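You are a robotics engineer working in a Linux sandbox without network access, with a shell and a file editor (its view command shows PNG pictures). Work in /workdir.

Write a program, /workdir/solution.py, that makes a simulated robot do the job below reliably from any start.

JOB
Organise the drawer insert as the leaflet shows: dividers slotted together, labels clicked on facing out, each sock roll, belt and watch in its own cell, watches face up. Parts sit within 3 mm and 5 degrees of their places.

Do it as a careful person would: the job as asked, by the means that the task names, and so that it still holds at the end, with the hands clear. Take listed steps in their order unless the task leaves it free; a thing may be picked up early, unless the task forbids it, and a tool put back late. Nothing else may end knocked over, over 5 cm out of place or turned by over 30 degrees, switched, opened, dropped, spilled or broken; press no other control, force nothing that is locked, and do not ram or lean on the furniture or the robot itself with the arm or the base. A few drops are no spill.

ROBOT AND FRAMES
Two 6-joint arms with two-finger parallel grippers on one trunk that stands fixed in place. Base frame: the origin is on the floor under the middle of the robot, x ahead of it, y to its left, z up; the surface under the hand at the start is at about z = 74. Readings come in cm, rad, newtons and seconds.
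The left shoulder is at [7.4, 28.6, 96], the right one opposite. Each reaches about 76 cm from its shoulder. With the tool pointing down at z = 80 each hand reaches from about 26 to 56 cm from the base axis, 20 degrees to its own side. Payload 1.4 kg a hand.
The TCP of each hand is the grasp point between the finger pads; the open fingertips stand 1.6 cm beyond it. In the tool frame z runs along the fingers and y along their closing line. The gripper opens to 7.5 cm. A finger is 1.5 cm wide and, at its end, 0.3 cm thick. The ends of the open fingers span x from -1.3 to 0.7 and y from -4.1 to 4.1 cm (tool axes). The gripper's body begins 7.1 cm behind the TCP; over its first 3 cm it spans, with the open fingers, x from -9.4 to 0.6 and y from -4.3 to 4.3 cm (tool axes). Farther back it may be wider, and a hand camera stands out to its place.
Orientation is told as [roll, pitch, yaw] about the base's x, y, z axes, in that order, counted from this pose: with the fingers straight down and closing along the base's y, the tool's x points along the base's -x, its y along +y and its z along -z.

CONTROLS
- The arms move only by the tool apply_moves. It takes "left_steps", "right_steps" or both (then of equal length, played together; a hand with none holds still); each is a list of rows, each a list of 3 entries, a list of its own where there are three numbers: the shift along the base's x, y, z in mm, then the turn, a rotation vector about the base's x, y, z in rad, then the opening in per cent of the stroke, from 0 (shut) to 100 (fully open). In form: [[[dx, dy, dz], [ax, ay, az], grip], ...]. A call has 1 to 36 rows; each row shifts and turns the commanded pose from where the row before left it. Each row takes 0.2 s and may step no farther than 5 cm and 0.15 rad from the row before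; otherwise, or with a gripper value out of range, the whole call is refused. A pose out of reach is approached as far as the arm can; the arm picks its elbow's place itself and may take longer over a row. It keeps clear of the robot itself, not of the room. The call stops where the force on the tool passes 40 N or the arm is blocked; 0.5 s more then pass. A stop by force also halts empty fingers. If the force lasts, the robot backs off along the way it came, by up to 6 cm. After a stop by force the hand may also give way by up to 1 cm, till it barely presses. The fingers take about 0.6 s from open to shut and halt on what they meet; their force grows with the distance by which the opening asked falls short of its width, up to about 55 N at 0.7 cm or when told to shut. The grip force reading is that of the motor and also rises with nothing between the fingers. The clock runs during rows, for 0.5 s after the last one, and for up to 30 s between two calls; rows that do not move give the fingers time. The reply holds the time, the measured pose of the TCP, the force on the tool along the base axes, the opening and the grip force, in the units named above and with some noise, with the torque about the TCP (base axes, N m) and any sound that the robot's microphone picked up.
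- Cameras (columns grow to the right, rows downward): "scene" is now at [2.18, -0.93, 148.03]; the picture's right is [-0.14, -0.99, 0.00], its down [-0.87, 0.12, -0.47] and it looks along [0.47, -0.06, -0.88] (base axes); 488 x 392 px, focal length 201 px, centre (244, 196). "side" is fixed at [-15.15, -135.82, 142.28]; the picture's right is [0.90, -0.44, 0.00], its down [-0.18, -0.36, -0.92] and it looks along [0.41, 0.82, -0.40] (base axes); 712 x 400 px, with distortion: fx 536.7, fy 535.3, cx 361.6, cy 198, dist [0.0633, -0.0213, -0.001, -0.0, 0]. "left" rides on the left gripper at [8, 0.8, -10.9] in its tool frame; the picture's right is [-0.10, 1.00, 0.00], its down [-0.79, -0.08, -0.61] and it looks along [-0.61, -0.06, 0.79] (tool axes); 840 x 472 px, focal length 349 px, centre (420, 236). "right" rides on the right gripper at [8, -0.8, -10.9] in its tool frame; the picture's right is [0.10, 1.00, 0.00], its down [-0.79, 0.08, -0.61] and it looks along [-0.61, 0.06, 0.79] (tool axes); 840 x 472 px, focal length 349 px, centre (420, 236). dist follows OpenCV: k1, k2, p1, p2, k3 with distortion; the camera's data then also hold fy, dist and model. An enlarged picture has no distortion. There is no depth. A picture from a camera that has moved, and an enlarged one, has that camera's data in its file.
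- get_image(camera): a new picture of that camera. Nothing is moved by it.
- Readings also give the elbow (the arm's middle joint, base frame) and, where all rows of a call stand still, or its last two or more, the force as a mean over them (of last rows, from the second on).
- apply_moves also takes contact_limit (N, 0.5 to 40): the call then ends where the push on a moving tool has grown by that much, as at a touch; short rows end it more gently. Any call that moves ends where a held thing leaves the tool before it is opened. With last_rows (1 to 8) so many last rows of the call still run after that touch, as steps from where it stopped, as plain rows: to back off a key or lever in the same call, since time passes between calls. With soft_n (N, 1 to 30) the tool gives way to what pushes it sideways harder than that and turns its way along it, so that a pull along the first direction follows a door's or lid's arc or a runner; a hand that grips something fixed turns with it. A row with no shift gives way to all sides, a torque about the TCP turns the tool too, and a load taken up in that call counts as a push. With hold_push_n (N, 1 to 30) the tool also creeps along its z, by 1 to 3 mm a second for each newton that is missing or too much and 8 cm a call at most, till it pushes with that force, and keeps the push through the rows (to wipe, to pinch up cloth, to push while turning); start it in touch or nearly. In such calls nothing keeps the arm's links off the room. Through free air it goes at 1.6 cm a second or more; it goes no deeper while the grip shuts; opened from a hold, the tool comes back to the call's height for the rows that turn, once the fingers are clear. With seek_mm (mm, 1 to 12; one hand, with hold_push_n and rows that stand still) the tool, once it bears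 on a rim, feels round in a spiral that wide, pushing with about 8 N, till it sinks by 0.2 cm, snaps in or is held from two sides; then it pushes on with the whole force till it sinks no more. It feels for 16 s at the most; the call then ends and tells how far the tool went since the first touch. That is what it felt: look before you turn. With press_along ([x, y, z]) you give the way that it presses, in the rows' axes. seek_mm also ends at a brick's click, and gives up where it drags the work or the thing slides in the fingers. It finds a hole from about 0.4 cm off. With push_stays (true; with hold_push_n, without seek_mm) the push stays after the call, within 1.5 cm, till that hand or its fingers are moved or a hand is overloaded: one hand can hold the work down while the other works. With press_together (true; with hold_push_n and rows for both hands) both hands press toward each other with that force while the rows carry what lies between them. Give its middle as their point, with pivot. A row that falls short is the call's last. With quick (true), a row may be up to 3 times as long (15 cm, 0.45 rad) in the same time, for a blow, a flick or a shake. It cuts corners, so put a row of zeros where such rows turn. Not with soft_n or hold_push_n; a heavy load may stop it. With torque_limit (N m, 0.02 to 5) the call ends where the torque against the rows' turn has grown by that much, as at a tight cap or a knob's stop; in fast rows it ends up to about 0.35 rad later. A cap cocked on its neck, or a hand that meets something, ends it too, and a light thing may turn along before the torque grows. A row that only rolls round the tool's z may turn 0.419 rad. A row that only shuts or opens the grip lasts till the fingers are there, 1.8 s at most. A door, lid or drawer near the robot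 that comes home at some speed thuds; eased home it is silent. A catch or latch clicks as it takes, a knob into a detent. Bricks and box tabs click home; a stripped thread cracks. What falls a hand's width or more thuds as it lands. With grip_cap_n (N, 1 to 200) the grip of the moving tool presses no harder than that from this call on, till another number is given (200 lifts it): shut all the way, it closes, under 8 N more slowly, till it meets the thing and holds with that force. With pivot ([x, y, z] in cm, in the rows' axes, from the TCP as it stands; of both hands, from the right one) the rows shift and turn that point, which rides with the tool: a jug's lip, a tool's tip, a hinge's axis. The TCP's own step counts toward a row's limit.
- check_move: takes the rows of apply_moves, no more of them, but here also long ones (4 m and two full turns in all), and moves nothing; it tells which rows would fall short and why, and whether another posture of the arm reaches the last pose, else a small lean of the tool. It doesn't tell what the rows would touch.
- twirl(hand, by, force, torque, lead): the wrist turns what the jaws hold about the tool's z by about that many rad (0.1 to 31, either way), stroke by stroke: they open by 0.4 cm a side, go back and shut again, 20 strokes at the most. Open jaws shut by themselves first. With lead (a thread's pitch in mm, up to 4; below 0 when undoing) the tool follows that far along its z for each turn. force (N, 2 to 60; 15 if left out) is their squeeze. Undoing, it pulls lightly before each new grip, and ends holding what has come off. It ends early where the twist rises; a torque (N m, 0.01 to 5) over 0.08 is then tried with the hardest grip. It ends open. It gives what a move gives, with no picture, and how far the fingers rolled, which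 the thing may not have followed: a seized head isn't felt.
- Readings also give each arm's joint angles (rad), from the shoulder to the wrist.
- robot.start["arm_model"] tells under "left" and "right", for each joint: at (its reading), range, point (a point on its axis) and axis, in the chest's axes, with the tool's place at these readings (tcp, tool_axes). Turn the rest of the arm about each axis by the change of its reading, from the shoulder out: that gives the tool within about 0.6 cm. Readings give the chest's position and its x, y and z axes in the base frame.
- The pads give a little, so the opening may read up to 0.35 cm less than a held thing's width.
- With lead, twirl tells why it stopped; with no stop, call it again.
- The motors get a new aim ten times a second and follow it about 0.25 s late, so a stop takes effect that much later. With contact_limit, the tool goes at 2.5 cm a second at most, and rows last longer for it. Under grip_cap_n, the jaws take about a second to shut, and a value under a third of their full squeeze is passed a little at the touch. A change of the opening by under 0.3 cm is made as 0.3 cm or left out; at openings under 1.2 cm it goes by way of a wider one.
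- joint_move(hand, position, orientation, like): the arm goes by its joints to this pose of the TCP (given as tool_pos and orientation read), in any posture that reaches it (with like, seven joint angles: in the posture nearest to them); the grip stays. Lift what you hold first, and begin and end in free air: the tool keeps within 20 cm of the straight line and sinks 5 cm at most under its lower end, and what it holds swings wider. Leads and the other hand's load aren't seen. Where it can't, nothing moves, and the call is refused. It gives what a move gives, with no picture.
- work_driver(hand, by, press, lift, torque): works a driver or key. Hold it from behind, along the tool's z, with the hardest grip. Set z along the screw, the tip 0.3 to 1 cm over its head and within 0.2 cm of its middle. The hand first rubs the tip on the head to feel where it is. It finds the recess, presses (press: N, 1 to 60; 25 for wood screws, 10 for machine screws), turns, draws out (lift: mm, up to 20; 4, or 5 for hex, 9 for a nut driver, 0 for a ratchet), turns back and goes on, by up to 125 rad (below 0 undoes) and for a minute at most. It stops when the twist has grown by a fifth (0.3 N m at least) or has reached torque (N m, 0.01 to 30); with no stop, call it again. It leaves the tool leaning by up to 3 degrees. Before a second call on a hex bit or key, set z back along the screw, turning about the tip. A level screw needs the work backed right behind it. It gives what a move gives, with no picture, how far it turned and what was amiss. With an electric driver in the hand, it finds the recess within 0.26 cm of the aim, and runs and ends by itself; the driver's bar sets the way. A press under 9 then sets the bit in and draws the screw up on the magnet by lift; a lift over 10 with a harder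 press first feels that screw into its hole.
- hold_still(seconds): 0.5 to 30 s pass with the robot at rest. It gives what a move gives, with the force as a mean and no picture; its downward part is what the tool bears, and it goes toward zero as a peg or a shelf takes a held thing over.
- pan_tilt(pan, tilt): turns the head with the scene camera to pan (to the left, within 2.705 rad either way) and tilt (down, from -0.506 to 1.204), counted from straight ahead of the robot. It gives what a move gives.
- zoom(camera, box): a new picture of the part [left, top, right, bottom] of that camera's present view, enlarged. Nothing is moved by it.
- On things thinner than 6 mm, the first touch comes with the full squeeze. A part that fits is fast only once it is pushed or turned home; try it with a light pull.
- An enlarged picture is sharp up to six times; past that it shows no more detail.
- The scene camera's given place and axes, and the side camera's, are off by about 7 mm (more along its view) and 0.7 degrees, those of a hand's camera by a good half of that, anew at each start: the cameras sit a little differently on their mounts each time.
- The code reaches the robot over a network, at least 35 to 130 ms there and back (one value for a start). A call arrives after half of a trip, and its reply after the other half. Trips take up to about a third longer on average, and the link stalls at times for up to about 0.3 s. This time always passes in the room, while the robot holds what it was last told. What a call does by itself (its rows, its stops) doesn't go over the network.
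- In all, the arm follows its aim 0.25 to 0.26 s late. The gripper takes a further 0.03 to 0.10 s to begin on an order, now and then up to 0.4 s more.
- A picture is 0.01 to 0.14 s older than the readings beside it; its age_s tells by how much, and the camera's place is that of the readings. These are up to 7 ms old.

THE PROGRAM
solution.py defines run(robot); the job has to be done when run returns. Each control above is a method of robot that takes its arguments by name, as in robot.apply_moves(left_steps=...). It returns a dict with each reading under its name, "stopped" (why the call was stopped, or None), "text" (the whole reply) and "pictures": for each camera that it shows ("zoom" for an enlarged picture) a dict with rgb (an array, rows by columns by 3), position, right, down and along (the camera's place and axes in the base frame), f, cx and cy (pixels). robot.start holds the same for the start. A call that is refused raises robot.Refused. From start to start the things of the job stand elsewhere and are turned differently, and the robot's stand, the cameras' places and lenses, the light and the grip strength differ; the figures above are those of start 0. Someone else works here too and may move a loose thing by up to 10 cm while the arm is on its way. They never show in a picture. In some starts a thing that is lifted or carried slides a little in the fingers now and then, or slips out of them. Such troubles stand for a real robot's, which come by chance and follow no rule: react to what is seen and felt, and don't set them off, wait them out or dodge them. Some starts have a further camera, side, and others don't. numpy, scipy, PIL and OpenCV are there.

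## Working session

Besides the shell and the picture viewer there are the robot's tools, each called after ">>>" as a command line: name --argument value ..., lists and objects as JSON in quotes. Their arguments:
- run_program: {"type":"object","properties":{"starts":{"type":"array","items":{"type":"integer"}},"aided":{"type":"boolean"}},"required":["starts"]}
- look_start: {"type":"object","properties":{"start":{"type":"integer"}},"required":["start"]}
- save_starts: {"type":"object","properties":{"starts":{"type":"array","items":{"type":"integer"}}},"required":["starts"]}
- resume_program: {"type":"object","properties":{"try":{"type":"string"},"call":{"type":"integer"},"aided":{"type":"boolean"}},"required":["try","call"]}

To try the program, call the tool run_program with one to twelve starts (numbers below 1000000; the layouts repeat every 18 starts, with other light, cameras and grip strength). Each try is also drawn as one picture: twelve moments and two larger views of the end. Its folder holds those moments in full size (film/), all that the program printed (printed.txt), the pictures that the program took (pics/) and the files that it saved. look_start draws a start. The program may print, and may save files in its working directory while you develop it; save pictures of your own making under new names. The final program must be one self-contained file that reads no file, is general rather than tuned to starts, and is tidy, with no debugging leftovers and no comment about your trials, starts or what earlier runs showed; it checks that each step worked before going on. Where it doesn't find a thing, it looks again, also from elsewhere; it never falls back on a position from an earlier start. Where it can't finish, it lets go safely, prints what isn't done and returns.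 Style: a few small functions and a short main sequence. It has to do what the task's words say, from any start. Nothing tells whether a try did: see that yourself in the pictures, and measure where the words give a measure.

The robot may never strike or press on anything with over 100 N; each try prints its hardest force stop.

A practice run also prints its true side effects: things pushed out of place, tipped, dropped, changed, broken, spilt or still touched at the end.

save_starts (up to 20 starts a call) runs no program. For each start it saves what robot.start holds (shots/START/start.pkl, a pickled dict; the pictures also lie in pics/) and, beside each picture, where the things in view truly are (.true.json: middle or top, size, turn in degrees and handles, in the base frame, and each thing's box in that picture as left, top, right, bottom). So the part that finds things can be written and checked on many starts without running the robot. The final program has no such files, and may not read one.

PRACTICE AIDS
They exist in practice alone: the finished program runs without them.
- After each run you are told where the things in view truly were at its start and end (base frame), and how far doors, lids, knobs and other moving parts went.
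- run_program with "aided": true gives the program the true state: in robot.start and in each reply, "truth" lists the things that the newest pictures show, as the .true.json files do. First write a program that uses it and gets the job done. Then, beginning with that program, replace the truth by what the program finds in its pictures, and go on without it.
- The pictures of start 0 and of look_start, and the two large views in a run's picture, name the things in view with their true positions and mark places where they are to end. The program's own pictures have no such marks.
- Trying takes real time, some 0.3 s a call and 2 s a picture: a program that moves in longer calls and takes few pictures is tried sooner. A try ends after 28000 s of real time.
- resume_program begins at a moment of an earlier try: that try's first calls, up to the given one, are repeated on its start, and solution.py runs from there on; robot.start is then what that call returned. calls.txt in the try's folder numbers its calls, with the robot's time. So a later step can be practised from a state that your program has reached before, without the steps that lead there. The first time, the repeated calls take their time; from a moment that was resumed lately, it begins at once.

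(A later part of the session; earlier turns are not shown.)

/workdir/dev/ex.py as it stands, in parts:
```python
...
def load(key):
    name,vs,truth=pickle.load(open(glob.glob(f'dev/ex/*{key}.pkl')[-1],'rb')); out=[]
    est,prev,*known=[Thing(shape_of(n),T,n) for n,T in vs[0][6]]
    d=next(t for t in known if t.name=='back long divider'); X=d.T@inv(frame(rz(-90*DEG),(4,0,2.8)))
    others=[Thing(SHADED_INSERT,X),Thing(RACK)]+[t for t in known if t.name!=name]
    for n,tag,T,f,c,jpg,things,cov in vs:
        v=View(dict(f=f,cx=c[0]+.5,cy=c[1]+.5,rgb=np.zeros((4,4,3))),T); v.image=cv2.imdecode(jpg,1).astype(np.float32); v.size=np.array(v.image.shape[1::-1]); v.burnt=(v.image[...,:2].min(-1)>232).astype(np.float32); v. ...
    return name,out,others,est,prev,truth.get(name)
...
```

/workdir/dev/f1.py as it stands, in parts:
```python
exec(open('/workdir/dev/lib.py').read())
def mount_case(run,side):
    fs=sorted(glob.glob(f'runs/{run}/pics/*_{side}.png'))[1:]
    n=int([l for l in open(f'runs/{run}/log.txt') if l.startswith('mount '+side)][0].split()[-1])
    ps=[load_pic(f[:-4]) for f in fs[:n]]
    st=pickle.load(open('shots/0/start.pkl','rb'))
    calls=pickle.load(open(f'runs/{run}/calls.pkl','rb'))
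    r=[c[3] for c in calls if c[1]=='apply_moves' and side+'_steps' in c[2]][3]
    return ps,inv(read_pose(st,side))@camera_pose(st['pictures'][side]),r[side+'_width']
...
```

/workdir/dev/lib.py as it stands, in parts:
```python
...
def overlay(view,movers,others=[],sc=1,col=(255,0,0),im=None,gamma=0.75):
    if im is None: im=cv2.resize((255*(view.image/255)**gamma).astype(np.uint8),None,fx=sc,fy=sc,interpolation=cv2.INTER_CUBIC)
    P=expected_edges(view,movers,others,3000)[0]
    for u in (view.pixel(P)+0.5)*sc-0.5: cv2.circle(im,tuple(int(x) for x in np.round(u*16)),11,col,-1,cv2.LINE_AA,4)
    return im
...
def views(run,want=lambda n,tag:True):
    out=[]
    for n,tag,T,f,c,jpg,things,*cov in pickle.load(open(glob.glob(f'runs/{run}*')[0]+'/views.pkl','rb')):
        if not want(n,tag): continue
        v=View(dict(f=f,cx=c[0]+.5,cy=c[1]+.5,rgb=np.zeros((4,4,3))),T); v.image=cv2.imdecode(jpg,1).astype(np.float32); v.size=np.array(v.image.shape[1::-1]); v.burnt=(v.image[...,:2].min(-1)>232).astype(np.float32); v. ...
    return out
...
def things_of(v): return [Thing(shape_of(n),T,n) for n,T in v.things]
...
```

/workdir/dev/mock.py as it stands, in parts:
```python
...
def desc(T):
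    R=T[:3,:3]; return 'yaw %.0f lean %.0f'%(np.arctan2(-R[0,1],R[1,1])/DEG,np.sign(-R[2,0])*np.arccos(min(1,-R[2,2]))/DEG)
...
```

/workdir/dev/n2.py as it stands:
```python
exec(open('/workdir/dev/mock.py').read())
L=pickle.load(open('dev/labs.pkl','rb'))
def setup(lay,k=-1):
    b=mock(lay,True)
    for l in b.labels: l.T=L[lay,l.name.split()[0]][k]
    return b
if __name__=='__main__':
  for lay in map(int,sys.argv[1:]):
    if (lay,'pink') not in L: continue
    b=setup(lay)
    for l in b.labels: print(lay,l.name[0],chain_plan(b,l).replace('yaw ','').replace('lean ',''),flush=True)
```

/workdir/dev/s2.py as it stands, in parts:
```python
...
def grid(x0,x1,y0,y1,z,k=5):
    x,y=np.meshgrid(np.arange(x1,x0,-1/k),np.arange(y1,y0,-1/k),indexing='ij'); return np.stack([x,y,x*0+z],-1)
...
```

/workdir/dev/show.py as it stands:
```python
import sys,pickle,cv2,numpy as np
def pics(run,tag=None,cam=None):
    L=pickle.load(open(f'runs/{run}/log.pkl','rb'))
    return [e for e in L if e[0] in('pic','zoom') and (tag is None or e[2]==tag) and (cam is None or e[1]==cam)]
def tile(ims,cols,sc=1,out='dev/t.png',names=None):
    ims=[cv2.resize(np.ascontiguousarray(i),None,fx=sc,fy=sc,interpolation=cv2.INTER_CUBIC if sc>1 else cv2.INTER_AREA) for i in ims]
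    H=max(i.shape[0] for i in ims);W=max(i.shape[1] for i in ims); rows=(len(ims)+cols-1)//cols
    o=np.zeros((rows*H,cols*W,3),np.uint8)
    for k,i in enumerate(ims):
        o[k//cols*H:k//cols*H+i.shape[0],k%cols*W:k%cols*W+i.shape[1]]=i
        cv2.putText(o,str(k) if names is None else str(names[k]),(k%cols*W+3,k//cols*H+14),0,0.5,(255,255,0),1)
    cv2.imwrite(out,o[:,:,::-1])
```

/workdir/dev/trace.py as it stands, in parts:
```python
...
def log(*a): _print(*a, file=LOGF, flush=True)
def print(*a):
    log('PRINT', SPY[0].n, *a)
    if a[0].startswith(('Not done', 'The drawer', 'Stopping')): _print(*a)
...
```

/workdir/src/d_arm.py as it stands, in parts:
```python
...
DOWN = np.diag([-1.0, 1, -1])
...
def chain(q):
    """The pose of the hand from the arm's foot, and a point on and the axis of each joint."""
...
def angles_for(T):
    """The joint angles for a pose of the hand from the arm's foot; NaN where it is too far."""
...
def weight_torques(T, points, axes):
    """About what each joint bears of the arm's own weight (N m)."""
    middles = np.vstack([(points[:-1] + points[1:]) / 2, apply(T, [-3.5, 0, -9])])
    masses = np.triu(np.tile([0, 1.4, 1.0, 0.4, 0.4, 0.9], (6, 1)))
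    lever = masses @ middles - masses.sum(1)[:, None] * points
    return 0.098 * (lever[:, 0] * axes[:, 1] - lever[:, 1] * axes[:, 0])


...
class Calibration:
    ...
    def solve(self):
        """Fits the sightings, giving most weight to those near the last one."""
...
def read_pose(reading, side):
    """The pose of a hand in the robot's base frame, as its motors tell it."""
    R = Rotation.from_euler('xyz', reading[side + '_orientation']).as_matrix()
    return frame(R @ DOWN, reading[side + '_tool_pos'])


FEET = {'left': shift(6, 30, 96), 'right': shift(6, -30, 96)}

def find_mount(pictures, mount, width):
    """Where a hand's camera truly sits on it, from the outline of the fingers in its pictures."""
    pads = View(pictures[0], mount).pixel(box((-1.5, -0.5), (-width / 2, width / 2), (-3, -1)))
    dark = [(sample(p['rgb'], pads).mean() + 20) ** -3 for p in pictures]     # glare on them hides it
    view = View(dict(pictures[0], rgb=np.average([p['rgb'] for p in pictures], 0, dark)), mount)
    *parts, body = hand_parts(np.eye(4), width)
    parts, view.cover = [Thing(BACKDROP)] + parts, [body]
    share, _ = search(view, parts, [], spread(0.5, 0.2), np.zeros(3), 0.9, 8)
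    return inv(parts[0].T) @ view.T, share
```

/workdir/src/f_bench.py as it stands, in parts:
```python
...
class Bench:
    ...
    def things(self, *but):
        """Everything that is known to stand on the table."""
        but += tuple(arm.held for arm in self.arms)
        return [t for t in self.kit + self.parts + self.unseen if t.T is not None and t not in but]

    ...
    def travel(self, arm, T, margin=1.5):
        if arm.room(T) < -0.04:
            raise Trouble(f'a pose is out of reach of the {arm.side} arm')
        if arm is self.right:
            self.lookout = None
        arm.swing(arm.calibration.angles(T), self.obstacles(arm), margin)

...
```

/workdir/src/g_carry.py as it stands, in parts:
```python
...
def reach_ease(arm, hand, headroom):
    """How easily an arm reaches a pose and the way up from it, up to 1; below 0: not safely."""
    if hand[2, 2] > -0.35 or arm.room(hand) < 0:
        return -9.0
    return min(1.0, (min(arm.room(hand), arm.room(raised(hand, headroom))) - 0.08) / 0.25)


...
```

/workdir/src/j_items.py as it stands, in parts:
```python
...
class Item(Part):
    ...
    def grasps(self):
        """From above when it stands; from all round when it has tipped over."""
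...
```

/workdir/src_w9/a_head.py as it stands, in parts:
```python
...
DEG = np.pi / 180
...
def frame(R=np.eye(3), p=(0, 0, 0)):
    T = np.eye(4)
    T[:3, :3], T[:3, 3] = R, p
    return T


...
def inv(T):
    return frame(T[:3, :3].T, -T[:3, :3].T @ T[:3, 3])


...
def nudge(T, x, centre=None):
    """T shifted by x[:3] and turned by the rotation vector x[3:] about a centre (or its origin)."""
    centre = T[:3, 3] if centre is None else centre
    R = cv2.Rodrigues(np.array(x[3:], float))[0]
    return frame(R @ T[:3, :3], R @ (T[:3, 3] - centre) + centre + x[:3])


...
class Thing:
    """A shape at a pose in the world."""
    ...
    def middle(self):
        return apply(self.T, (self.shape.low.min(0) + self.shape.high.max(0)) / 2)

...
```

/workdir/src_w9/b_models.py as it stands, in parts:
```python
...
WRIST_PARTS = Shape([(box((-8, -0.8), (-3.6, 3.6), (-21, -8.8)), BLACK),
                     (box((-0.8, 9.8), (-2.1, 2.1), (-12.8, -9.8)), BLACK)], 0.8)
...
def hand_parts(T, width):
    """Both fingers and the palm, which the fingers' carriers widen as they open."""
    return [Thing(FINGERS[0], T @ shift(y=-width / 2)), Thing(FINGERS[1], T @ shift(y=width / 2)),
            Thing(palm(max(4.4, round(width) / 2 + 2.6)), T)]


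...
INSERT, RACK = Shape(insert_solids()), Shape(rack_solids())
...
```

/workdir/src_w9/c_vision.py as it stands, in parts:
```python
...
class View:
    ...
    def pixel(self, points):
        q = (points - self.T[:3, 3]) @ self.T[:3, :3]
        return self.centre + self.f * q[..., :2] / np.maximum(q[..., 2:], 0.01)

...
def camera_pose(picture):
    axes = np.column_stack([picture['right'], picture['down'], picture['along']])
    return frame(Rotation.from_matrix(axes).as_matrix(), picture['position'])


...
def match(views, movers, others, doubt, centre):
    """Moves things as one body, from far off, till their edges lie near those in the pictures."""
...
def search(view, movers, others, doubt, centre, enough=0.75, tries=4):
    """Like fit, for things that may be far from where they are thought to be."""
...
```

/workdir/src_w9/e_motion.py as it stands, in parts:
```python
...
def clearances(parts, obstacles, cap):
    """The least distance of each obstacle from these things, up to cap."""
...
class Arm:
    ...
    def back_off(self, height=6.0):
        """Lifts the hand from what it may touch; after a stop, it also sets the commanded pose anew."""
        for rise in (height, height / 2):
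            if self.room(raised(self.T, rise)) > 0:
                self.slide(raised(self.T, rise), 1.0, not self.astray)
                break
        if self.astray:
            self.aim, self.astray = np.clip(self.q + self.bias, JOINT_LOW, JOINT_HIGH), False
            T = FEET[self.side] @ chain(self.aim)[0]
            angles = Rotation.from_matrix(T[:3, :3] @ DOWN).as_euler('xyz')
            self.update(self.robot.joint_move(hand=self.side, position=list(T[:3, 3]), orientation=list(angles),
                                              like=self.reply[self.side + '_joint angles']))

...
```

```bash
cd /workdir && cat > dev/n3.py <<'E'
__name__='x'; exec(open('/workdir/dev/n2.py').read())
b=setup(1,0); P=b.labels[0]; obs=b.things(P)+b.limits
for g in P.grasps():
    h=P.T@g.T; r=reach_ease(b.left,h,6)
    if r>-0.3 and (g.width>4 or abs(h[2,2])>0.96):
        print(g.width,g.cost,desc(h),h[:3,3],round(r,2),clearances(hand_parts(h,g.width+1)[:2],obs,1).min().round(2),clearances(hand_parts(h,g.width+1)[2:]+[Thing(WRIST_PARTS,h)],obs,2).min().round(2))
V=views('031_start91',lambda n,t:t=='pink label')
ims=[]
for v in V[:3]:
    im=overlay(v,things_of(v)+[Thing(RACK)],[],2); c=(v.pixel(P.middle())*2).astype(int); ims.append(im[max(c[1]-200,0):max(c[1]-200,0)+400,c[0]-210:c[0]+210])
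cv2.imwrite('dev/t.png',np.hstack(ims)[:,:,::-1])
E
timeout 200 python dev/n3.py; grep -h "pink label" runs/02[67]_start37/log.txt | grep -v measure | cut -c1-150
```

```text
1.6 0.7 yaw -89 lean 14 [ 9.97 39.68  2.15] 0.03 -0.27 2.0
1.6 1.03 yaw -89 lean 14 [ 9.95 40.77  2.17] -0.05 -0.28 2.0
1.6 1.03 yaw -89 lean 14 [ 9.99 38.58  2.14] 0.09 -0.25 2.0
1.6 0.7 yaw -89 lean 7 [ 9.97 39.56  2.19] 0.21 -0.27 2.0
1.6 1.03 yaw -89 lean 7 [ 9.95 40.66  2.2 ] 0.17 -0.28 2.0
1.6 1.03 yaw -89 lean 7 [ 9.99 38.46  2.18] 0.24 -0.14 2.0
1.6 1.03 yaw 91 lean -7 [10.   38.2   2.21] -0.16 -0.27 2.0
1.6 0.7 yaw -89 lean -1 [ 9.97 39.44  2.22] 0.32 -0.26 2.0
1.6 1.03 yaw -89 lean -1 [ 9.95 40.54  2.23] 0.32 -0.27 2.0
1.6 1.03 yaw -89 lean -1 [10.   38.34  2.21] 0.31 0.01 2.0
1.6 0.7 yaw 91 lean 1 [ 9.98 39.18  2.21] 0.0 -0.27 2.0
1.6 1.03 yaw 91 lean 1 [ 9.96 40.28  2.23] -0.14 -0.27 2.0
1.6 1.03 yaw 91 lean 1 [10.   38.08  2.2 ] 0.12 -0.27 2.0
1.6 0.7 yaw -89 lean -8 [ 9.98 39.32  2.22] 0.37 -0.26 2.0
1.6 1.03 yaw -89 lean -8 [ 9.96 40.42  2.24] 0.4 -0.27 2.0
1.6 1.03 yaw -89 lean -8 [10.   38.22  2.21] 0.34 -0.01 2.0
1.6 0.7 yaw 91 lean 8 [ 9.98 39.06  2.19] 0.24 -0.27 2.0
1.6 1.03 yaw 91 lean 8 [ 9.96 40.16  2.2 ] 0.16 -0.27 2.0
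1.6 1.03 yaw 91 lean 8 [10.   37.96  2.18] 0.26 -0.26 2.0
1.6 0.7 yaw -89 lean -16 [ 9.98 39.2   2.22] 0.37 -0.25 2.0
1.6 1.03 yaw -89 lean -16 [ 9.96 40.3   2.23] 0.43 -0.27 2.0
1.6 1.03 yaw -89 lean -16 [10.   38.1   2.21] 0.3 -0.03 2.0
1.6 0.7 yaw 91 lean 16 [ 9.98 38.95  2.15] 0.32 -0.26 2.0
1.6 1.03 yaw 91 lean 16 [ 9.96 40.05  2.16] 0.33 -0.27 2.0
1.6 1.03 yaw 91 lean 16 [10.   37.85  2.14] 0.31 -0.25 2.0
4.4 0.0 yaw 1 lean 14 [ 9.46 39.3   1.95] 1.0 -0.27 2.0
4.4 0.0 yaw 1 lean 21 [ 9.32 39.3   1.89] 1.0 -0.27 2.0
4.4 0.0 yaw 1 lean 29 [ 9.2  39.3   1.82] 1.0 -0.25 2.0
4.4 0.0 yaw 1 lean 36 [ 9.08 39.3   1.72] 1.0 -0.24 2.0
4.4 0.0 yaw 1 lean 44 [ 8.98 39.3   1.62] 1.0 -0.24 0.74
4.4 0.0 yaw 1 lean 51 [ 8.89 39.3   1.5 ] 1.0 -0.23 -0.05
4.4 0.0 yaw 1 lean 59 [ 8.82 39.3   1.37] 1.0 -0.23 -0.39
4.4 0.0 yaw 1 lean 66 [ 8.77 39.3   1.23] 1.0 -0.23 -0.2
  leads pink label [(12, array([ 9., 39.])), (2, array([ -4., -21.])), (2, array([  5., -22.])), (1, array([  9., -31.])), (3, array([112., -62.])), (
  located pink label 0.91 0.66 (array([10.25, 39.33,  0.89]), array([ 0.02, -0.01,  1.  ]), array([ 1.  ,  0.02, -0.02]))
NO PLAN pink label [[ 0.02  0.02  1.   10.25]
  located pink label 0.89 0.73 (array([10.25, 39.32,  0.89]), array([0.02, 0.  , 1.  ]), array([ 1.  ,  0.01, -0.02]))
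NO PLAN pink label [[ 0.02  0.01  1.   10.25]
```

View /workdir/dev/t.png

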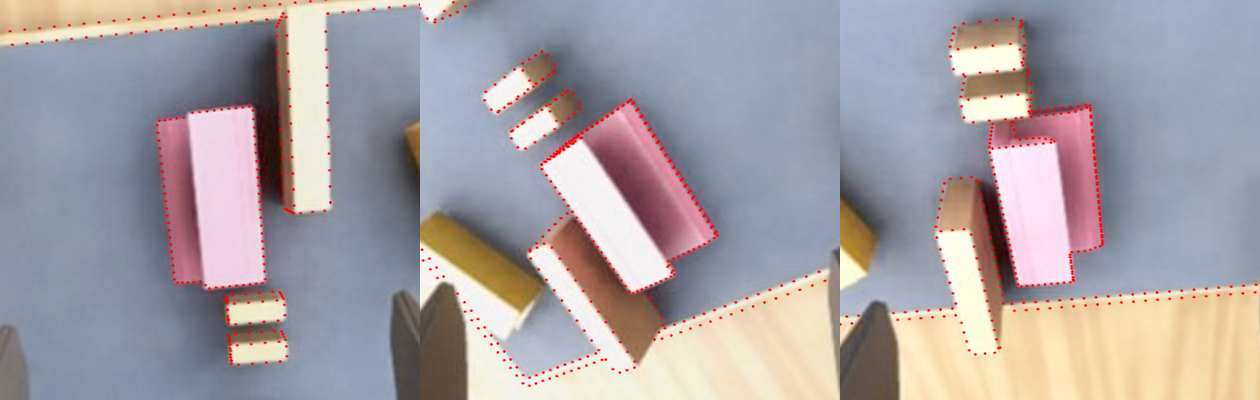

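```bash
cd /workdir && cat > dev/p1.py <<'E'
import glob,re,sys
rows=[]
for f in sorted(glob.glob('runs/%s*/log.txt'%sys.argv[1])):
    t=open(f).read()
    for blk in t.split('\nMOVE ')[1:]:
        h=blk.split('\n')[0]
        m=re.match(r'(\w+ (?:sock|belt|watch)) (\d+) (\w)\w+ ([\d.]+) from \[(.*?)\] (\[.*?\]) to \[(.*?)\] (\[.*?\])',h)
        if not m: continue
        j=re.search(r'judged %s ([\d.]+) ([\d.]+)'%m.group(1),blk); sd=re.search(r'set down (\[.*?\]) (\[.*?\])',blk); rm=re.search(r'room (\S+)',blk); ex=re.search(r'examined \d+ %s \[.*?\] (\[.*?\])'%m.group(1),blk)
        if j and sd and float(j.group(1))<2: rows.append((float(j.group(1)),j.group(2),f[14:17],m.group(1),m.group(2),m.group(3),m.group(4),m.group(7),m.group(8),'sd',sd.group(1),'room',rm.group(1),ex.group(1)))
import numpy as np
a=np.array([r[0] for r in rows]); print(len(a),np.percentile(a,[25,50,75,90,95]))
for r in sorted(rows)[::-1]:
    if r[0]>0.27: print(re.sub(' +',' ',' '.join(map(str,r))))
E
python dev/p1.py 031; grep -h -B4 "PRINT.*\(caught\|get down\|not catch\)" runs/031*/log.txt | grep -E "^MOVE|^PRINT" | sed -E 's/ +/ /g; s/set_down.*//' | cut -c1-140
```

```text
139 [0.07  0.13  0.18  0.25  0.344]
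0.71 0.1 89/ grey sock 683 r 4.9 0. 11.25 0.95 [yaw 90 lean 28] sd [-0.07 -0.17 -0.02] room 0.69 [-0.7 11.14 3.2 ]
0.58 0.2 84/ black sock 840 r 4.9 -8. 11.25 1.4 [yaw 90 lean 28] sd [-0.03 -0.04 0.02] room 0.37 [-7.99 10.67 3.15]
0.54 0.3 88/ black sock 663 r 4.9 -8. 11.25 1.9 [yaw 90 lean 41] sd [ 0.04 -0.04 -0. ] room 0.27 [-7.87 10.72 3.04]
0.45 0.4 86/ teal sock 824 r 5.6 0. 3.75 0.95 [yaw -0 lean 35] sd [0.08 0.07 0.05] room 0.22 [0.44 3.83 3.2 ]
0.43 0.4 89/ teal sock 877 r 4.9 -0.1 3.88 0.95 [yaw 90 lean 28] sd [-0.05 -0.12 0.01] room 0.44 [-0.27 3.49 3.25]
0.41 0.7 89/ black sock 730 r 4.9 -8. 11.25 0.95 [yaw 90 lean 10] sd [0.14 0.15 0.07] room 0.49 [-8.51 11.18 3.21]
0.38 1.6 85/ red watch 1029 r 4.45 -8. -11.25 0.95 [yaw 90 lean 10] sd [-0.1 -0.04 -0.07] room 0.13 [ -7.62 -11.31 3.03]
0.34 0.0 95/ red watch 1147 r 4.45 -8. -11.25 0.95 [yaw 90 lean 0] sd [-0.1 -0.15 -0.14] room 0.1 [ -8. -11.59 3. ]
0.31 0.0 84/ brown belt 1098 r 5.7 0. -3.75 0.95 [yaw 90 lean 20] sd [-0. 0.13 -0.01] room 0.14 [-0.01 -3.44 2.32]
0.3 1.3 84/ grey sock 758 r 5.6 0. 11.25 1.4 [yaw -0 lean 41] sd [ 0. 0.03 -0.08] room 0.25 [-0.22 11.45 3.24]
0.28 0.0 92/ black belt 712 r 5.7 7.99 -3.63 1.4 [yaw 45 lean 20] sd [-0.03 -0.12 -0.05] room -0.0 [ 7.71 -3.67 2.28]
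MOVE blue watch 919 right 4.45 from [-12.02 -41.07 -0.07] [yaw 8 lean 21] to [ 0. -11.25 0.95] [yaw 90 lean 20] 
PRINT 940 blue watch: the fingers do not get down beside it
MOVE blue watch 949 right 4.45 from [-12.01 -41.15 0. ] [yaw 10 lean 20] to [ 0. -11.25 0.95] [yaw 90 lean 20] 
PRINT 963 blue watch: the fingers do not get down beside it
MOVE white sock 551 left 4.9 from [ 0.32 -3.48 0.8 ] [yaw -89 lean 10] to [ 8. 11.25 0.95] [yaw 90 lean 10] 
PRINT 559 white sock: the hand has caught on something
MOVE pink sock 760 left 4.9 from [ -2.22 -22.03 -0.01] [yaw -96 lean 35] to [8. 3.75 0.95] [yaw -90 lean 35] 
PRINT 765 pink sock: the hand has caught on something
MOVE brown belt 807 right 5.7 from [-11.06 -21.95 -0.06] [yaw -90 lean 9] to [ 0. -3.75 0.95] [yaw 90 lean 10] 
PRINT 815 brown belt: the fingers did not catch it
MOVE gold watch 893 right 4.45 from [ 16.6 -21.15 -0.01] [yaw 57 lean 35] to [ 8. -11.25 0.95] [yaw 90 lean 35] 
PRINT 898 gold watch: the hand has caught on something
MOVE pink sock 1019 left 4.9 from [ -2.29 -22.17 0.18] [yaw -97 lean 29] to [8.18 1.57 0.95] [yaw -92 lean 28] 
PRINT 1042 pink sock: the fingers do not get down beside it
MOVE yellow label 448 left 1.6 from [ 7.86 42.15 0.9 ] [yaw 129 lean -15] to [ 2. 28. 0.89] [yaw -90 lean -15] 
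PRINT 457 yellow label: the hand has caught on something
PRINT 865 teal sock: the hand has caught on something; trying again
```

```bash
cd /workdir && cat dev/c1.py; for a in "031_start85 921 940" "031_start86 553 559" "031_start86 761 765" "031_start91 809 815" "031_start91 894 898"; do echo "== $a"; python dev/c1.py $a | sed -E 's/ +/ /g'; done
```

```text
import pickle,sys,numpy as np
np.set_printoptions(precision=2,suppress=True,linewidth=170)
C=pickle.load(open(f'/workdir/runs/{sys.argv[1]}/calls.pkl','rb')); a,b=int(sys.argv[2]),int(sys.argv[3])
for n,name,kw,r in C:
    if a<=n<=b:
        s='right' if 'right_steps' in kw or kw.get('hand')=='right' else 'left' if 'left_steps' in kw or kw.get('hand')=='left' else None
        if not s: print(n,name,kw.get('camera','')); continue
        rows=kw.get(s+'_steps',[[[0,0,0],[0,0,0],0]])
        print(n,'%.1f'%r['time'],s[0],len(rows),'d',np.sum([x[0] for x in rows],0).round(1),(np.sum([x[1] for x in rows],0)*57.3).round(1),'g%.1f'%(rows[-1][2]*.075),'->',np.array(r[s+'_tool_pos']),'F',np.array(r[s+'_wrist_force']).round(),'w',r[s+'_width'],r[s+'_grasp_force'],r.get('stopped') or '',r.get('heard') or '')
== 031_start85 921 940
921 2033.1 l 4 d [-8. 0.6 2.5] [-0.4 0.1 0.4] g7.5 -> [12.98 54.91 99.71] F [ 0. -3. -2.] w 7.44 0.0 
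922 2034.1 r 1 d [0. 0. 0.] [0. 0. 0.] g5.7 -> [ 13.43 -55.18 100.4 ] F [ 1. -2. 1.] w 5.74 0.1 
923 2040.3 r 28 d [ 191. 248.2 -155.8] [ -7.4 -18.1 76. ] g5.7 -> [ 32.24 -30.33 84.97] F [ 3. -1. -0.] w 5.74 0.1 
924 get_image right
925 2043.8 r 10 d [ 9.5 0.6 -57.2] [-1.8 3.5 -1.1] g5.7 -> [ 33.44 -29.94 79.65] F [ 0. -1. 2.] w 5.74 0.1 
926 2044.8 r 2 d [ 6.2 -0.2 10.3] [-0.2 -2.5 -0.2] g5.7 -> [ 33.7 -29.98 80.04] F [ 2. -1. -2.] w 5.74 0.1 
927 2045.7 r 2 d [-0.2 -0.3 0.1] [-0.1 -0.2 -0. ] g5.7 -> [ 33.7 -29.98 80.04] F [ 3. -1. -2.] w 5.74 0.0 
928 2046.7 r 2 d [-0.1 -0.3 0.1] [-0.1 -0.1 -0. ] g5.7 -> [ 33.69 -30. 80.1 ] F [ 3. -0. -1.] w 5.74 0.0 
929 2047.7 r 2 d [-1.2 -0.2 -0.7] [-0.1 0.1 -0. ] g5.7 -> [ 33.66 -30.05 80.1 ] F [ 1. 0. -1.] w 5.74 0.0 
930 2048.6 r 2 d [-1. -0.2 -0.7] [-0.1 0.1 -0. ] g5.7 -> [ 33.65 -30.06 80.1 ] F [ 4. 0. -2.] w 5.74 0.1 
931 2049.8 r 2 d [ -8. -0.8 -11.3] [-0.3 2.6 0.8] g5.7 -> [ 33.13 -30.18 79.41] F [-0. -0. 2.] w 5.74 0.0 
932 2050.8 r 2 d [ 6.5 4.4 11. ] [ 1.5 -2.4 -0.5] g5.7 -> [ 33.36 -30.02 79.91] F [ 4. -0. -2.] w 5.74 0.1 
933 2052.4 r 5 d [ -7. -3.7 -24.2] [-1.2 2.4 -0.4] g5.7 -> [ 33.03 -30.07 78.11] F [ 0. -0. 3.] w 5.74 0.0 
934 2053.3 r 2 d [ 7.3 -0.1 10.3] [-0. -2.4 0. ] g5.7 -> [ 33.23 -30.1 78.43] F [ 3. 1. -2.] w 5.74 0.1 
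935 2054.7 r 4 d [ -7.4 2.8 -20.9] [0.9 2.3 1.1] g5.7 -> [ 32.93 -30.08 77.05] F [ 1. -0. 2.] w 5.74 0.2 
936 2055.7 r 2 d [ 7.7 0.6 10.4] [ 0.2 -2.3 -0.8] g5.7 -> [ 33.16 -30.02 77.33] F [ 2. 0. -3.] w 5.74 0.1 
937 2056.6 r 2 d [17.2 -0.1 8. ] [-0. -2.3 0. ] g5.7 -> [ 34.46 -30.01 77.94] F [-2. 1. -2.] w 5.74 0.0 
938 2058.1 r 4 d [-30.9 -3.1 -19.1] [-1.1 6. 0.5] g5.7 -> [ 32.94 -30.15 77.02] F [0. 1. 2.] w 5.74 0.0 
939 2059.1 r 2 d [13.1 0.5 10.8] [ 0.2 -3.7 -0.8] g5.7 -> [ 33.09 -30.06 77.26] F [-2. -1. -2.] w 5.74 0.1 
940 2060.1 r 2 d [11. 2.9 6.8] [ 1. -0.9 0.3] g5.7 -> [ 34.19 -30.05 77.93] F [ 4. -0. -4.] w 5.74 0.1 
== 031_start86 553 559
553 1122.1 l 19 d [ 36.2 -10.8 -22.3] [ 3.1 23.8 11.1] g5.5 -> [45.73 2.39 86.95] F [-5. 4. -1.] w 5.47 0.1 
554 get_image left
555 1125.0 l 9 d [ -5.1 -10.6 -51.3] [-2.2 -1.3 -0.4] g5.5 -> [45.37 1.48 81.96] F [ 1. -1. 1.] w 5.47 0.0 
556 1126.0 l 2 d [ 6. -0.2 15.9] [-0.3 -2.3 0.3] g5.5 -> [45.42 1.56 82.08] F [ 3. -2. -1.] w 5.47 0.0 
557 1127.0 l 2 d [ 3.9 -2.6 3.8] [-0.4 -0.8 -0.7] g5.5 -> [45.65 1.38 82.39] F [ 1. -0. -1.] w 5.47 0.1 
558 1128.6 l 5 d [ -7.5 5.3 -32.3] [1.5 2.3 0.7] g5.5 -> [45.38 1.51 80.92] F [-6. 4. -0.] w 5.47 0.1 
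559 1130.0 l 4 d [ 4.4 -3. -7.1] [-0.4 -0.8 -0.7] g5.5 -> [45.88 1.23 80.48] F [-0. 1. 2.] w 5.47 0.0 
== 031_start86 761 765
761 1534.1 l 1 d [0. 0. 0.] [0. 0. 0.] g6.1 -> [34.35 24.07 84.78] F [ 2. 2. -2.] w 6.05 0.0 
762 1541.3 l 33 d [ 85.5 -388.3 12.1] [ 32.8 -73.8 -117.5] g6.1 -> [ 43. -14.73 87.25] F [1. 1. 2.] w 6.0 0.0 
763 get_image left
764 1544.5 l 10 d [ -3.1 -27.8 -41.8] [-1.7 2.9 0.6] g6.1 -> [ 42.76 -17.32 82.62] F [-6. 6. -0.] w 6.0 0.1 
765 1546.1 l 5 d [ 1.1 -1.6 0.9] [-1.1 -0.8 0. ] g6.1 -> [ 42.77 -17.41 81.87] F [ 4. -4. -0.] w 6.0 0.0 
== 031_start91 809 815
809 1848.7 r 13 d [-164. -163.4 -11.3] [-12.7 21.9 -16.8] g6.9 -> [ 34.75 -25.22 85.55] F [ 3. 1. -1.] w 6.86 0.0 
810 get_image right
811 1852.2 r 10 d [ -2.6 -7.7 -58.9] [-0.7 1.7 0.8] g6.9 -> [ 34.36 -25.96 80.33] F [-0. 1. 2.] w 6.86 0.1 
812 1853.2 r 2 d [6. 2.6 8.9] [-0. -2.2 -0.3] g6.9 -> [ 34.54 -26. 80.46] F [ 6. 0. -2.] w 6.86 0.0 
813 1854.9 r 5 d [ -6.4 3.5 -22.5] [0.8 2.1 0.9] g6.9 -> [ 34.52 -25.86 78.98] F [ 0. -0. 2.] w 6.86 0.1 
814 1856.3 r 4 d [ 0.2 -0.1 -10.9] [-0. -0.1 -0.6] g6.9 -> [ 34.48 -25.84 77.86] F [ 1. -0. 2.] w 6.86 0.1 
815 1861.1 r 1 d [0. 0. 0.] [0. 0. 0.] g0.0 -> [ 34.49 -25.72 77.87] F [-0. 0. 2.] w 0.0 0.0 
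== 031_start91 894 898
894 2046.9 r 1 d [0. 0. 0.] [0. 0. 0.] g5.7 -> [ 40.37 -11.11 86.56] F [-4. -1. -1.] w 5.6 0.0 
895 2049.9 r 12 d [ 208.2 -166.2 -18.4] [ 10. -31.4 -13.1] g5.7 -> [ 60.96 -27.66 84.86] F [-13. 2. -1.] w 5.6 0.1 
896 get_image right
897 2053.2 r 9 d [ 11.3 24.9 -43.6] [-0.9 0.8 -1.9] g5.7 -> [ 62.04 -25.59 80.51] F [-8. 0. -0.] w 5.6 0.2 
898 2055.0 r 5 d [ -3.6 -6.8 -17.4] [ 0. 0.7 -0.7] g5.7 -> [ 62.3 -25.82 79.64] F [-0. -0. 1.] w 5.6 0.0 
```

```bash
cd /workdir && cat > dev/q1.py <<'E'
exec(open('/workdir/dev/lib.py').read())
def series(run,side):
    """per call: aims of all rows, q before, q after, info"""
    C=pickle.load(open(f'runs/{run}/calls.pkl','rb')); out=[]; Tc=None; q=None
    for n,name,kw,r in C:
        if side+'_tool_pos' not in r: continue
        Tr=inv(FEET[side])@read_pose(r,side); qn=angles_for(Tr)
        if name=='joint_move' and kw['hand']==side:
            Tc=inv(FEET[side])@frame(Rotation.from_euler('xyz',kw['orientation']).as_matrix()@DOWN,kw['position'])
        elif side+'_steps' in kw:
            if Tc is None:
                # start pose unknown: take it from the first picture
                p=json.load(open(f'runs/{run}/pics/000_{side}.json')); st=pickle.load(open('shots/0/start.pkl','rb'))
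                Tc=inv(FEET[side])@camera_pose(p)@inv(inv(read_pose(st,side))@camera_pose(st['pictures'][side])); q=angles_for(Tc)
            aims=[angles_for(Tc)]
            for d,w,g in kw[side+'_steps']:
                Tc=nudge(Tc,np.r_[np.array(d)/10,w]); aims.append(angles_for(Tc))
            if r.get('stopped') or any('out of reach' in k and v for k,v in r.items()): Tc=Tc*np.nan
            elif not np.isnan(aims).any(): out.append(dict(n=n,t=r['time'],aims=np.array(aims),q0=q,q=qn,tau=weight_torques(*chain(qn)),z=r[side+'_tool_pos'][2],g=r[side+'_grasp_force']))
        q=qn
    return out
if __name__=='__main__':
  import matplotlib; matplotlib.use('Agg'); import matplotlib.pyplot as plt
  fig,ax=plt.subplots(3,6,figsize=(18,10))
  for i,(run,side) in enumerate((('031_start85','right'),('031_start86','left'),('031_start91','right'))):
    S=series(run,side)
    e=np.array([s['aims'][-1]-s['q'] for s in S])/DEG; dq=np.array([s['q']-s['q0'] for s in S])/DEG; tau=np.array([s['tau'] for s in S])
    for j in range(6):
        m=abs(dq[:,j])>0.08; x=tau[:,j] if j else tau[:,1]
        ax[i,j].scatter(x[~m],e[~m,j],c='0.6',s=4); ax[i,j].scatter(x[m],e[m,j],c=np.where(dq[m,j]>0,np.where(dq[m,j]>2,'r','orange'),np.where(dq[m,j]<-2,'b','c')),s=7); ax[i,j].set_ylim(-3.5,3.5) if j in(1,2) else ax[i,j].set_ylim(-2.5,2.5); ax[i,j].grid()
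  plt.tight_layout(); plt.savefig('dev/t.png',dpi=80)
E
timeout 300 python dev/q1.py
```

```text
Traceback (most recent call last):
  File "/workdir/dev/q1.py", line 23, in <module>
    import matplotlib; matplotlib.use('Agg'); import matplotlib.pyplot as plt
    ^^^^^^^^^^^^^^^^^
ModuleNotFoundError: No module named 'matplotlib'
```

View /workdir/dev/t.png

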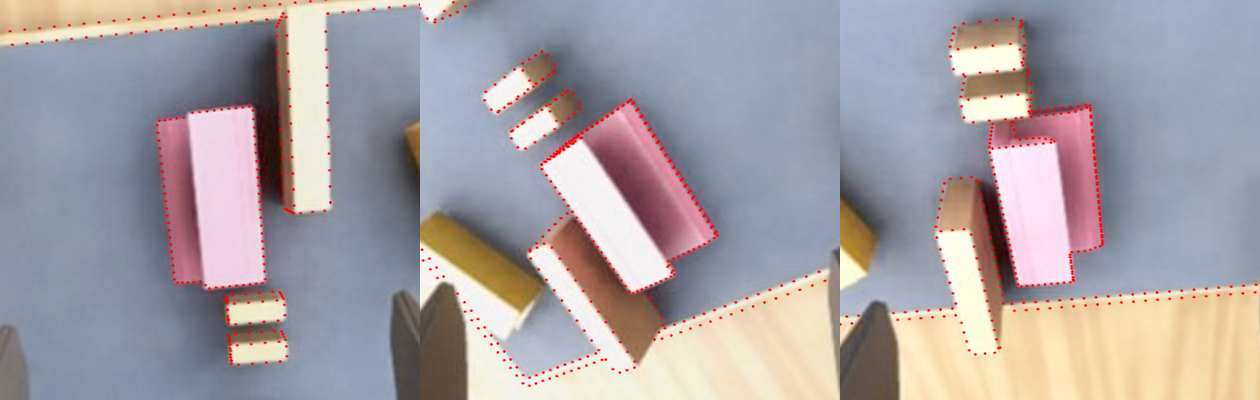

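```bash
cd /workdir && python - <<'E'
s=open('dev/q1.py').read(); i=s.index("if __name__")
s=s[:i]+'''def plot(x,y,c,yl=2.5,W=250,H=290,xl=None):
    im=np.full((H,W,3),255,np.uint8); a,b=xl or (x.min(),x.max()+1e-6)
    for g in np.arange(-3,3.1,.5): v=int(H/2-g/yl*H/2); cv2.line(im,(0,v),(W,v),(120,)*3 if g==0 else (225,)*3 if g%1 else (190,)*3)
    for u,v,k in zip(x,y,c): cv2.circle(im,(int(5+(u-a)/(b-a)*(W-10)),int(H/2-v/yl*H/2)),2,k,-1)
    cv2.putText(im,'%.1f..%.1f'%(a,b),(5,14),0,.45,(0,0,0)); cv2.rectangle(im,(0,0),(W-1,H-1),(0,0,0)); return im
def col(d): return [(170,)*3 if abs(v)<.08 else (0,0,255) if v>2 else (0,170,255) if v>0 else (255,0,0) if v<-2 else (200,200,0) for v in d]
if __name__=='__main__':
  rows=[]
  for i,(run,side) in enumerate((('031_start85','right'),('031_start86','left'),('031_start94','right'))):
    S=series(run,side)
    e=np.array([s['aims'][-1]-s['q'] for s in S])/DEG; dq=np.array([s['q']-s['q0'] for s in S])/DEG; tau=np.array([s['tau'] for s in S])
    rows.append(np.hstack([plot(tau[:,j or 1],e[:,j],col(dq[:,j])) for j in range(6)]))
  cv2.imwrite('dev/t.png',np.vstack(rows))
'''
open('dev/q1.py','w').write(s)
E
timeout 300 python dev/q1.py
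```

```text
(no output)
```

View /workdir/dev/t.png

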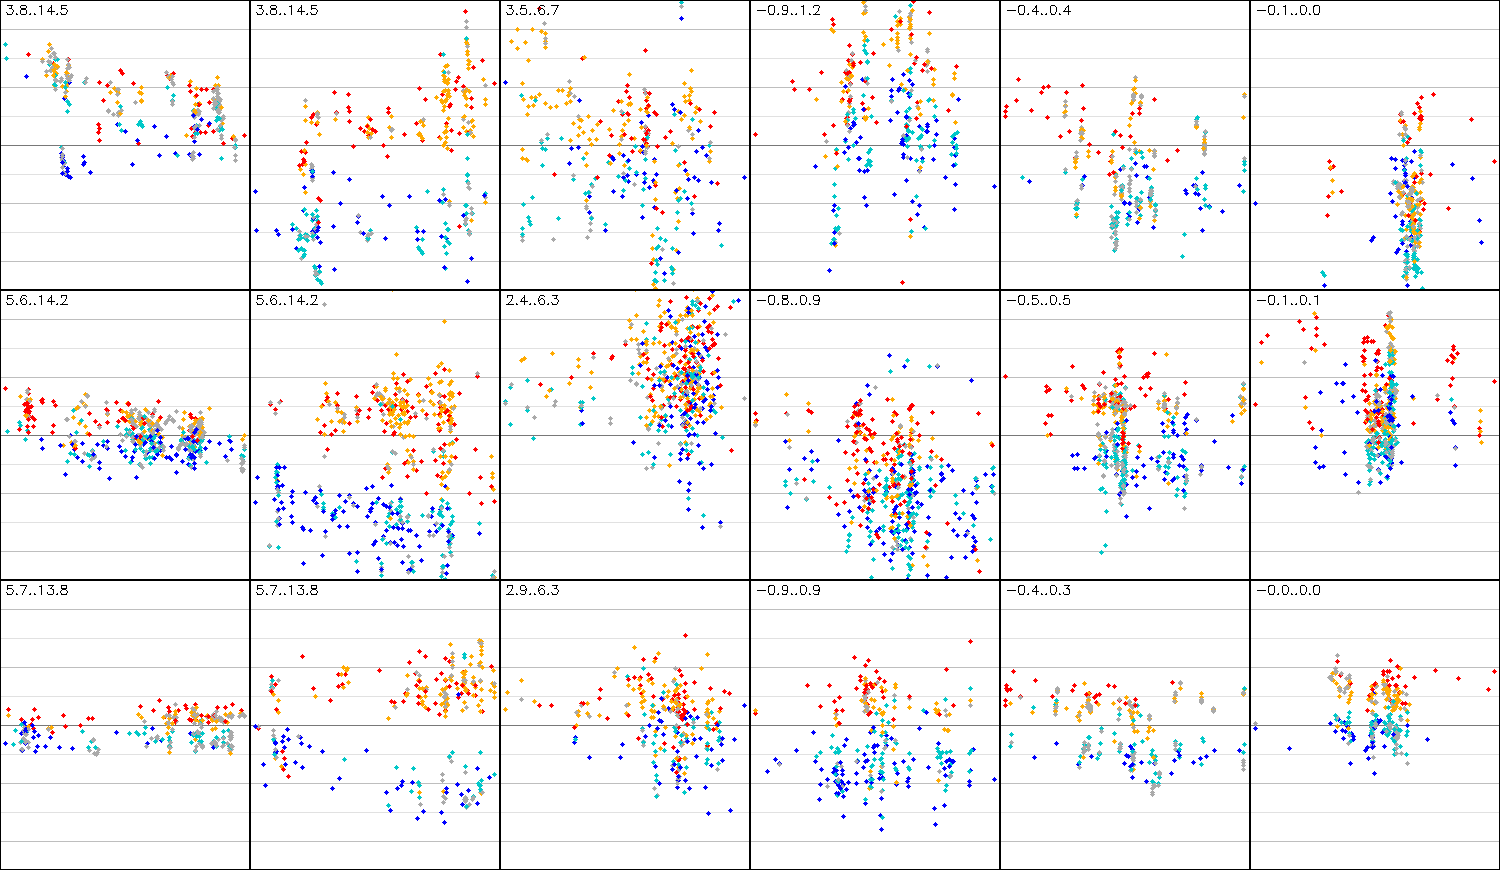

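```bash
cd /workdir && cat > dev/q2.py <<'E'
__name__='x'; exec(open('/workdir/dev/q1.py').read())
def design(s):
    T,P,A=chain(s['q']); J=np.c_[np.cross(A,T[:3,3]-P),A].T; B=np.eye(6); B[3:,3:]=T[:3,:3]*DEG
    way=np.sign(s['q']-s['q0'])
    return np.c_[np.linalg.solve(J,B)/DEG,np.diag(way),np.diag(way*abs(s['tau'])),np.eye(6),np.diag(s['tau'])]
def usable(s):
    d=np.diff(s['aims'],axis=0); dq=s['q']-s['q0']
    return (abs(dq)>0.08*DEG)&((d*np.sign(dq)).min(0)>-0.02*DEG)
rows=[]
for run,side in (('031_start85','right'),('031_start86','left'),('031_start94','right')):
    S=series(run,side); X=np.array([design(s) for s in S]); m=np.array([usable(s) for s in S]); e=np.array([s['aims'][-1]-s['q'] for s in S])/DEG; dq=np.array([s['q']-s['q0'] for s in S])/DEG
    sig=np.r_[[1]*6,[1]*6,[.1]*6,[.3]*6,[.1]*6]; w=np.ones(m.sum())
    for _ in range(8):
        p=np.linalg.solve((X[m].T*w)@X[m]+np.diag(.01/sig**2),X[m].T@(w*e[m])); r=e[m]-X[m]@p; w=1/(1+(r/.15)**2)
    R=e-X@p; print(run,side,len(S)); print(p.reshape(5,6)); print('mad',np.array([1.48*np.median(abs(R[m[:,j],j])) for j in range(6)]))
    t=np.array([s['t'] for s in S])
    rows.append(np.hstack([plot(t[m[:,j]],R[m[:,j],j],col(dq[m[:,j],j]),1.5) for j in range(6)]))
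cv2.imwrite('dev/t.png',np.vstack(rows))
E
timeout 300 python dev/q2.py
```

```text
031_start85 right 345
[[-0.33  0.36  0.21  0.45  0.37  0.1 ]
 [ 0.2   0.4   0.67  0.48  0.42  0.29]
 [ 0.    0.05 -0.05  0.05  0.11  0.03]
 [ 0.05 -0.   -0.02 -0.03 -0.03 -0.4 ]
 [ 0.   -0.02 -0.02 -0.17 -0.33  0.  ]]
mad [0.22 0.27 0.32 0.33 0.23 0.31]
031_start86 left 567
[[-0.21  0.07 -0.03 -0.2  -0.01  0.32]
 [ 0.17  0.52  0.4   0.45  0.46  0.29]
 [ 0.    0.04 -0.01 -0.09  0.16  0.02]
 [ 0.04 -0.34  0.87 -0.32 -0.11  0.48]
 [ 0.    0.03 -0.14  0.02 -0.09  0.  ]]
mad [0.19 0.42 0.62 0.53 0.28 0.47]
031_start94 right 294
[[ 0.01 -0.09 -0.03  0.08  0.14 -0.29]
 [ 0.18  0.29  0.61  0.52  0.42  0.33]
 [ 0.    0.05 -0.05  0.    0.07  0.01]
 [-0.   -0.05  0.33 -0.15  0.01 -0.08]
 [ 0.   -0.01 -0.08  0.03 -0.32  0.01]]
mad [0.12 0.29 0.33 0.31 0.22 0.19]
```

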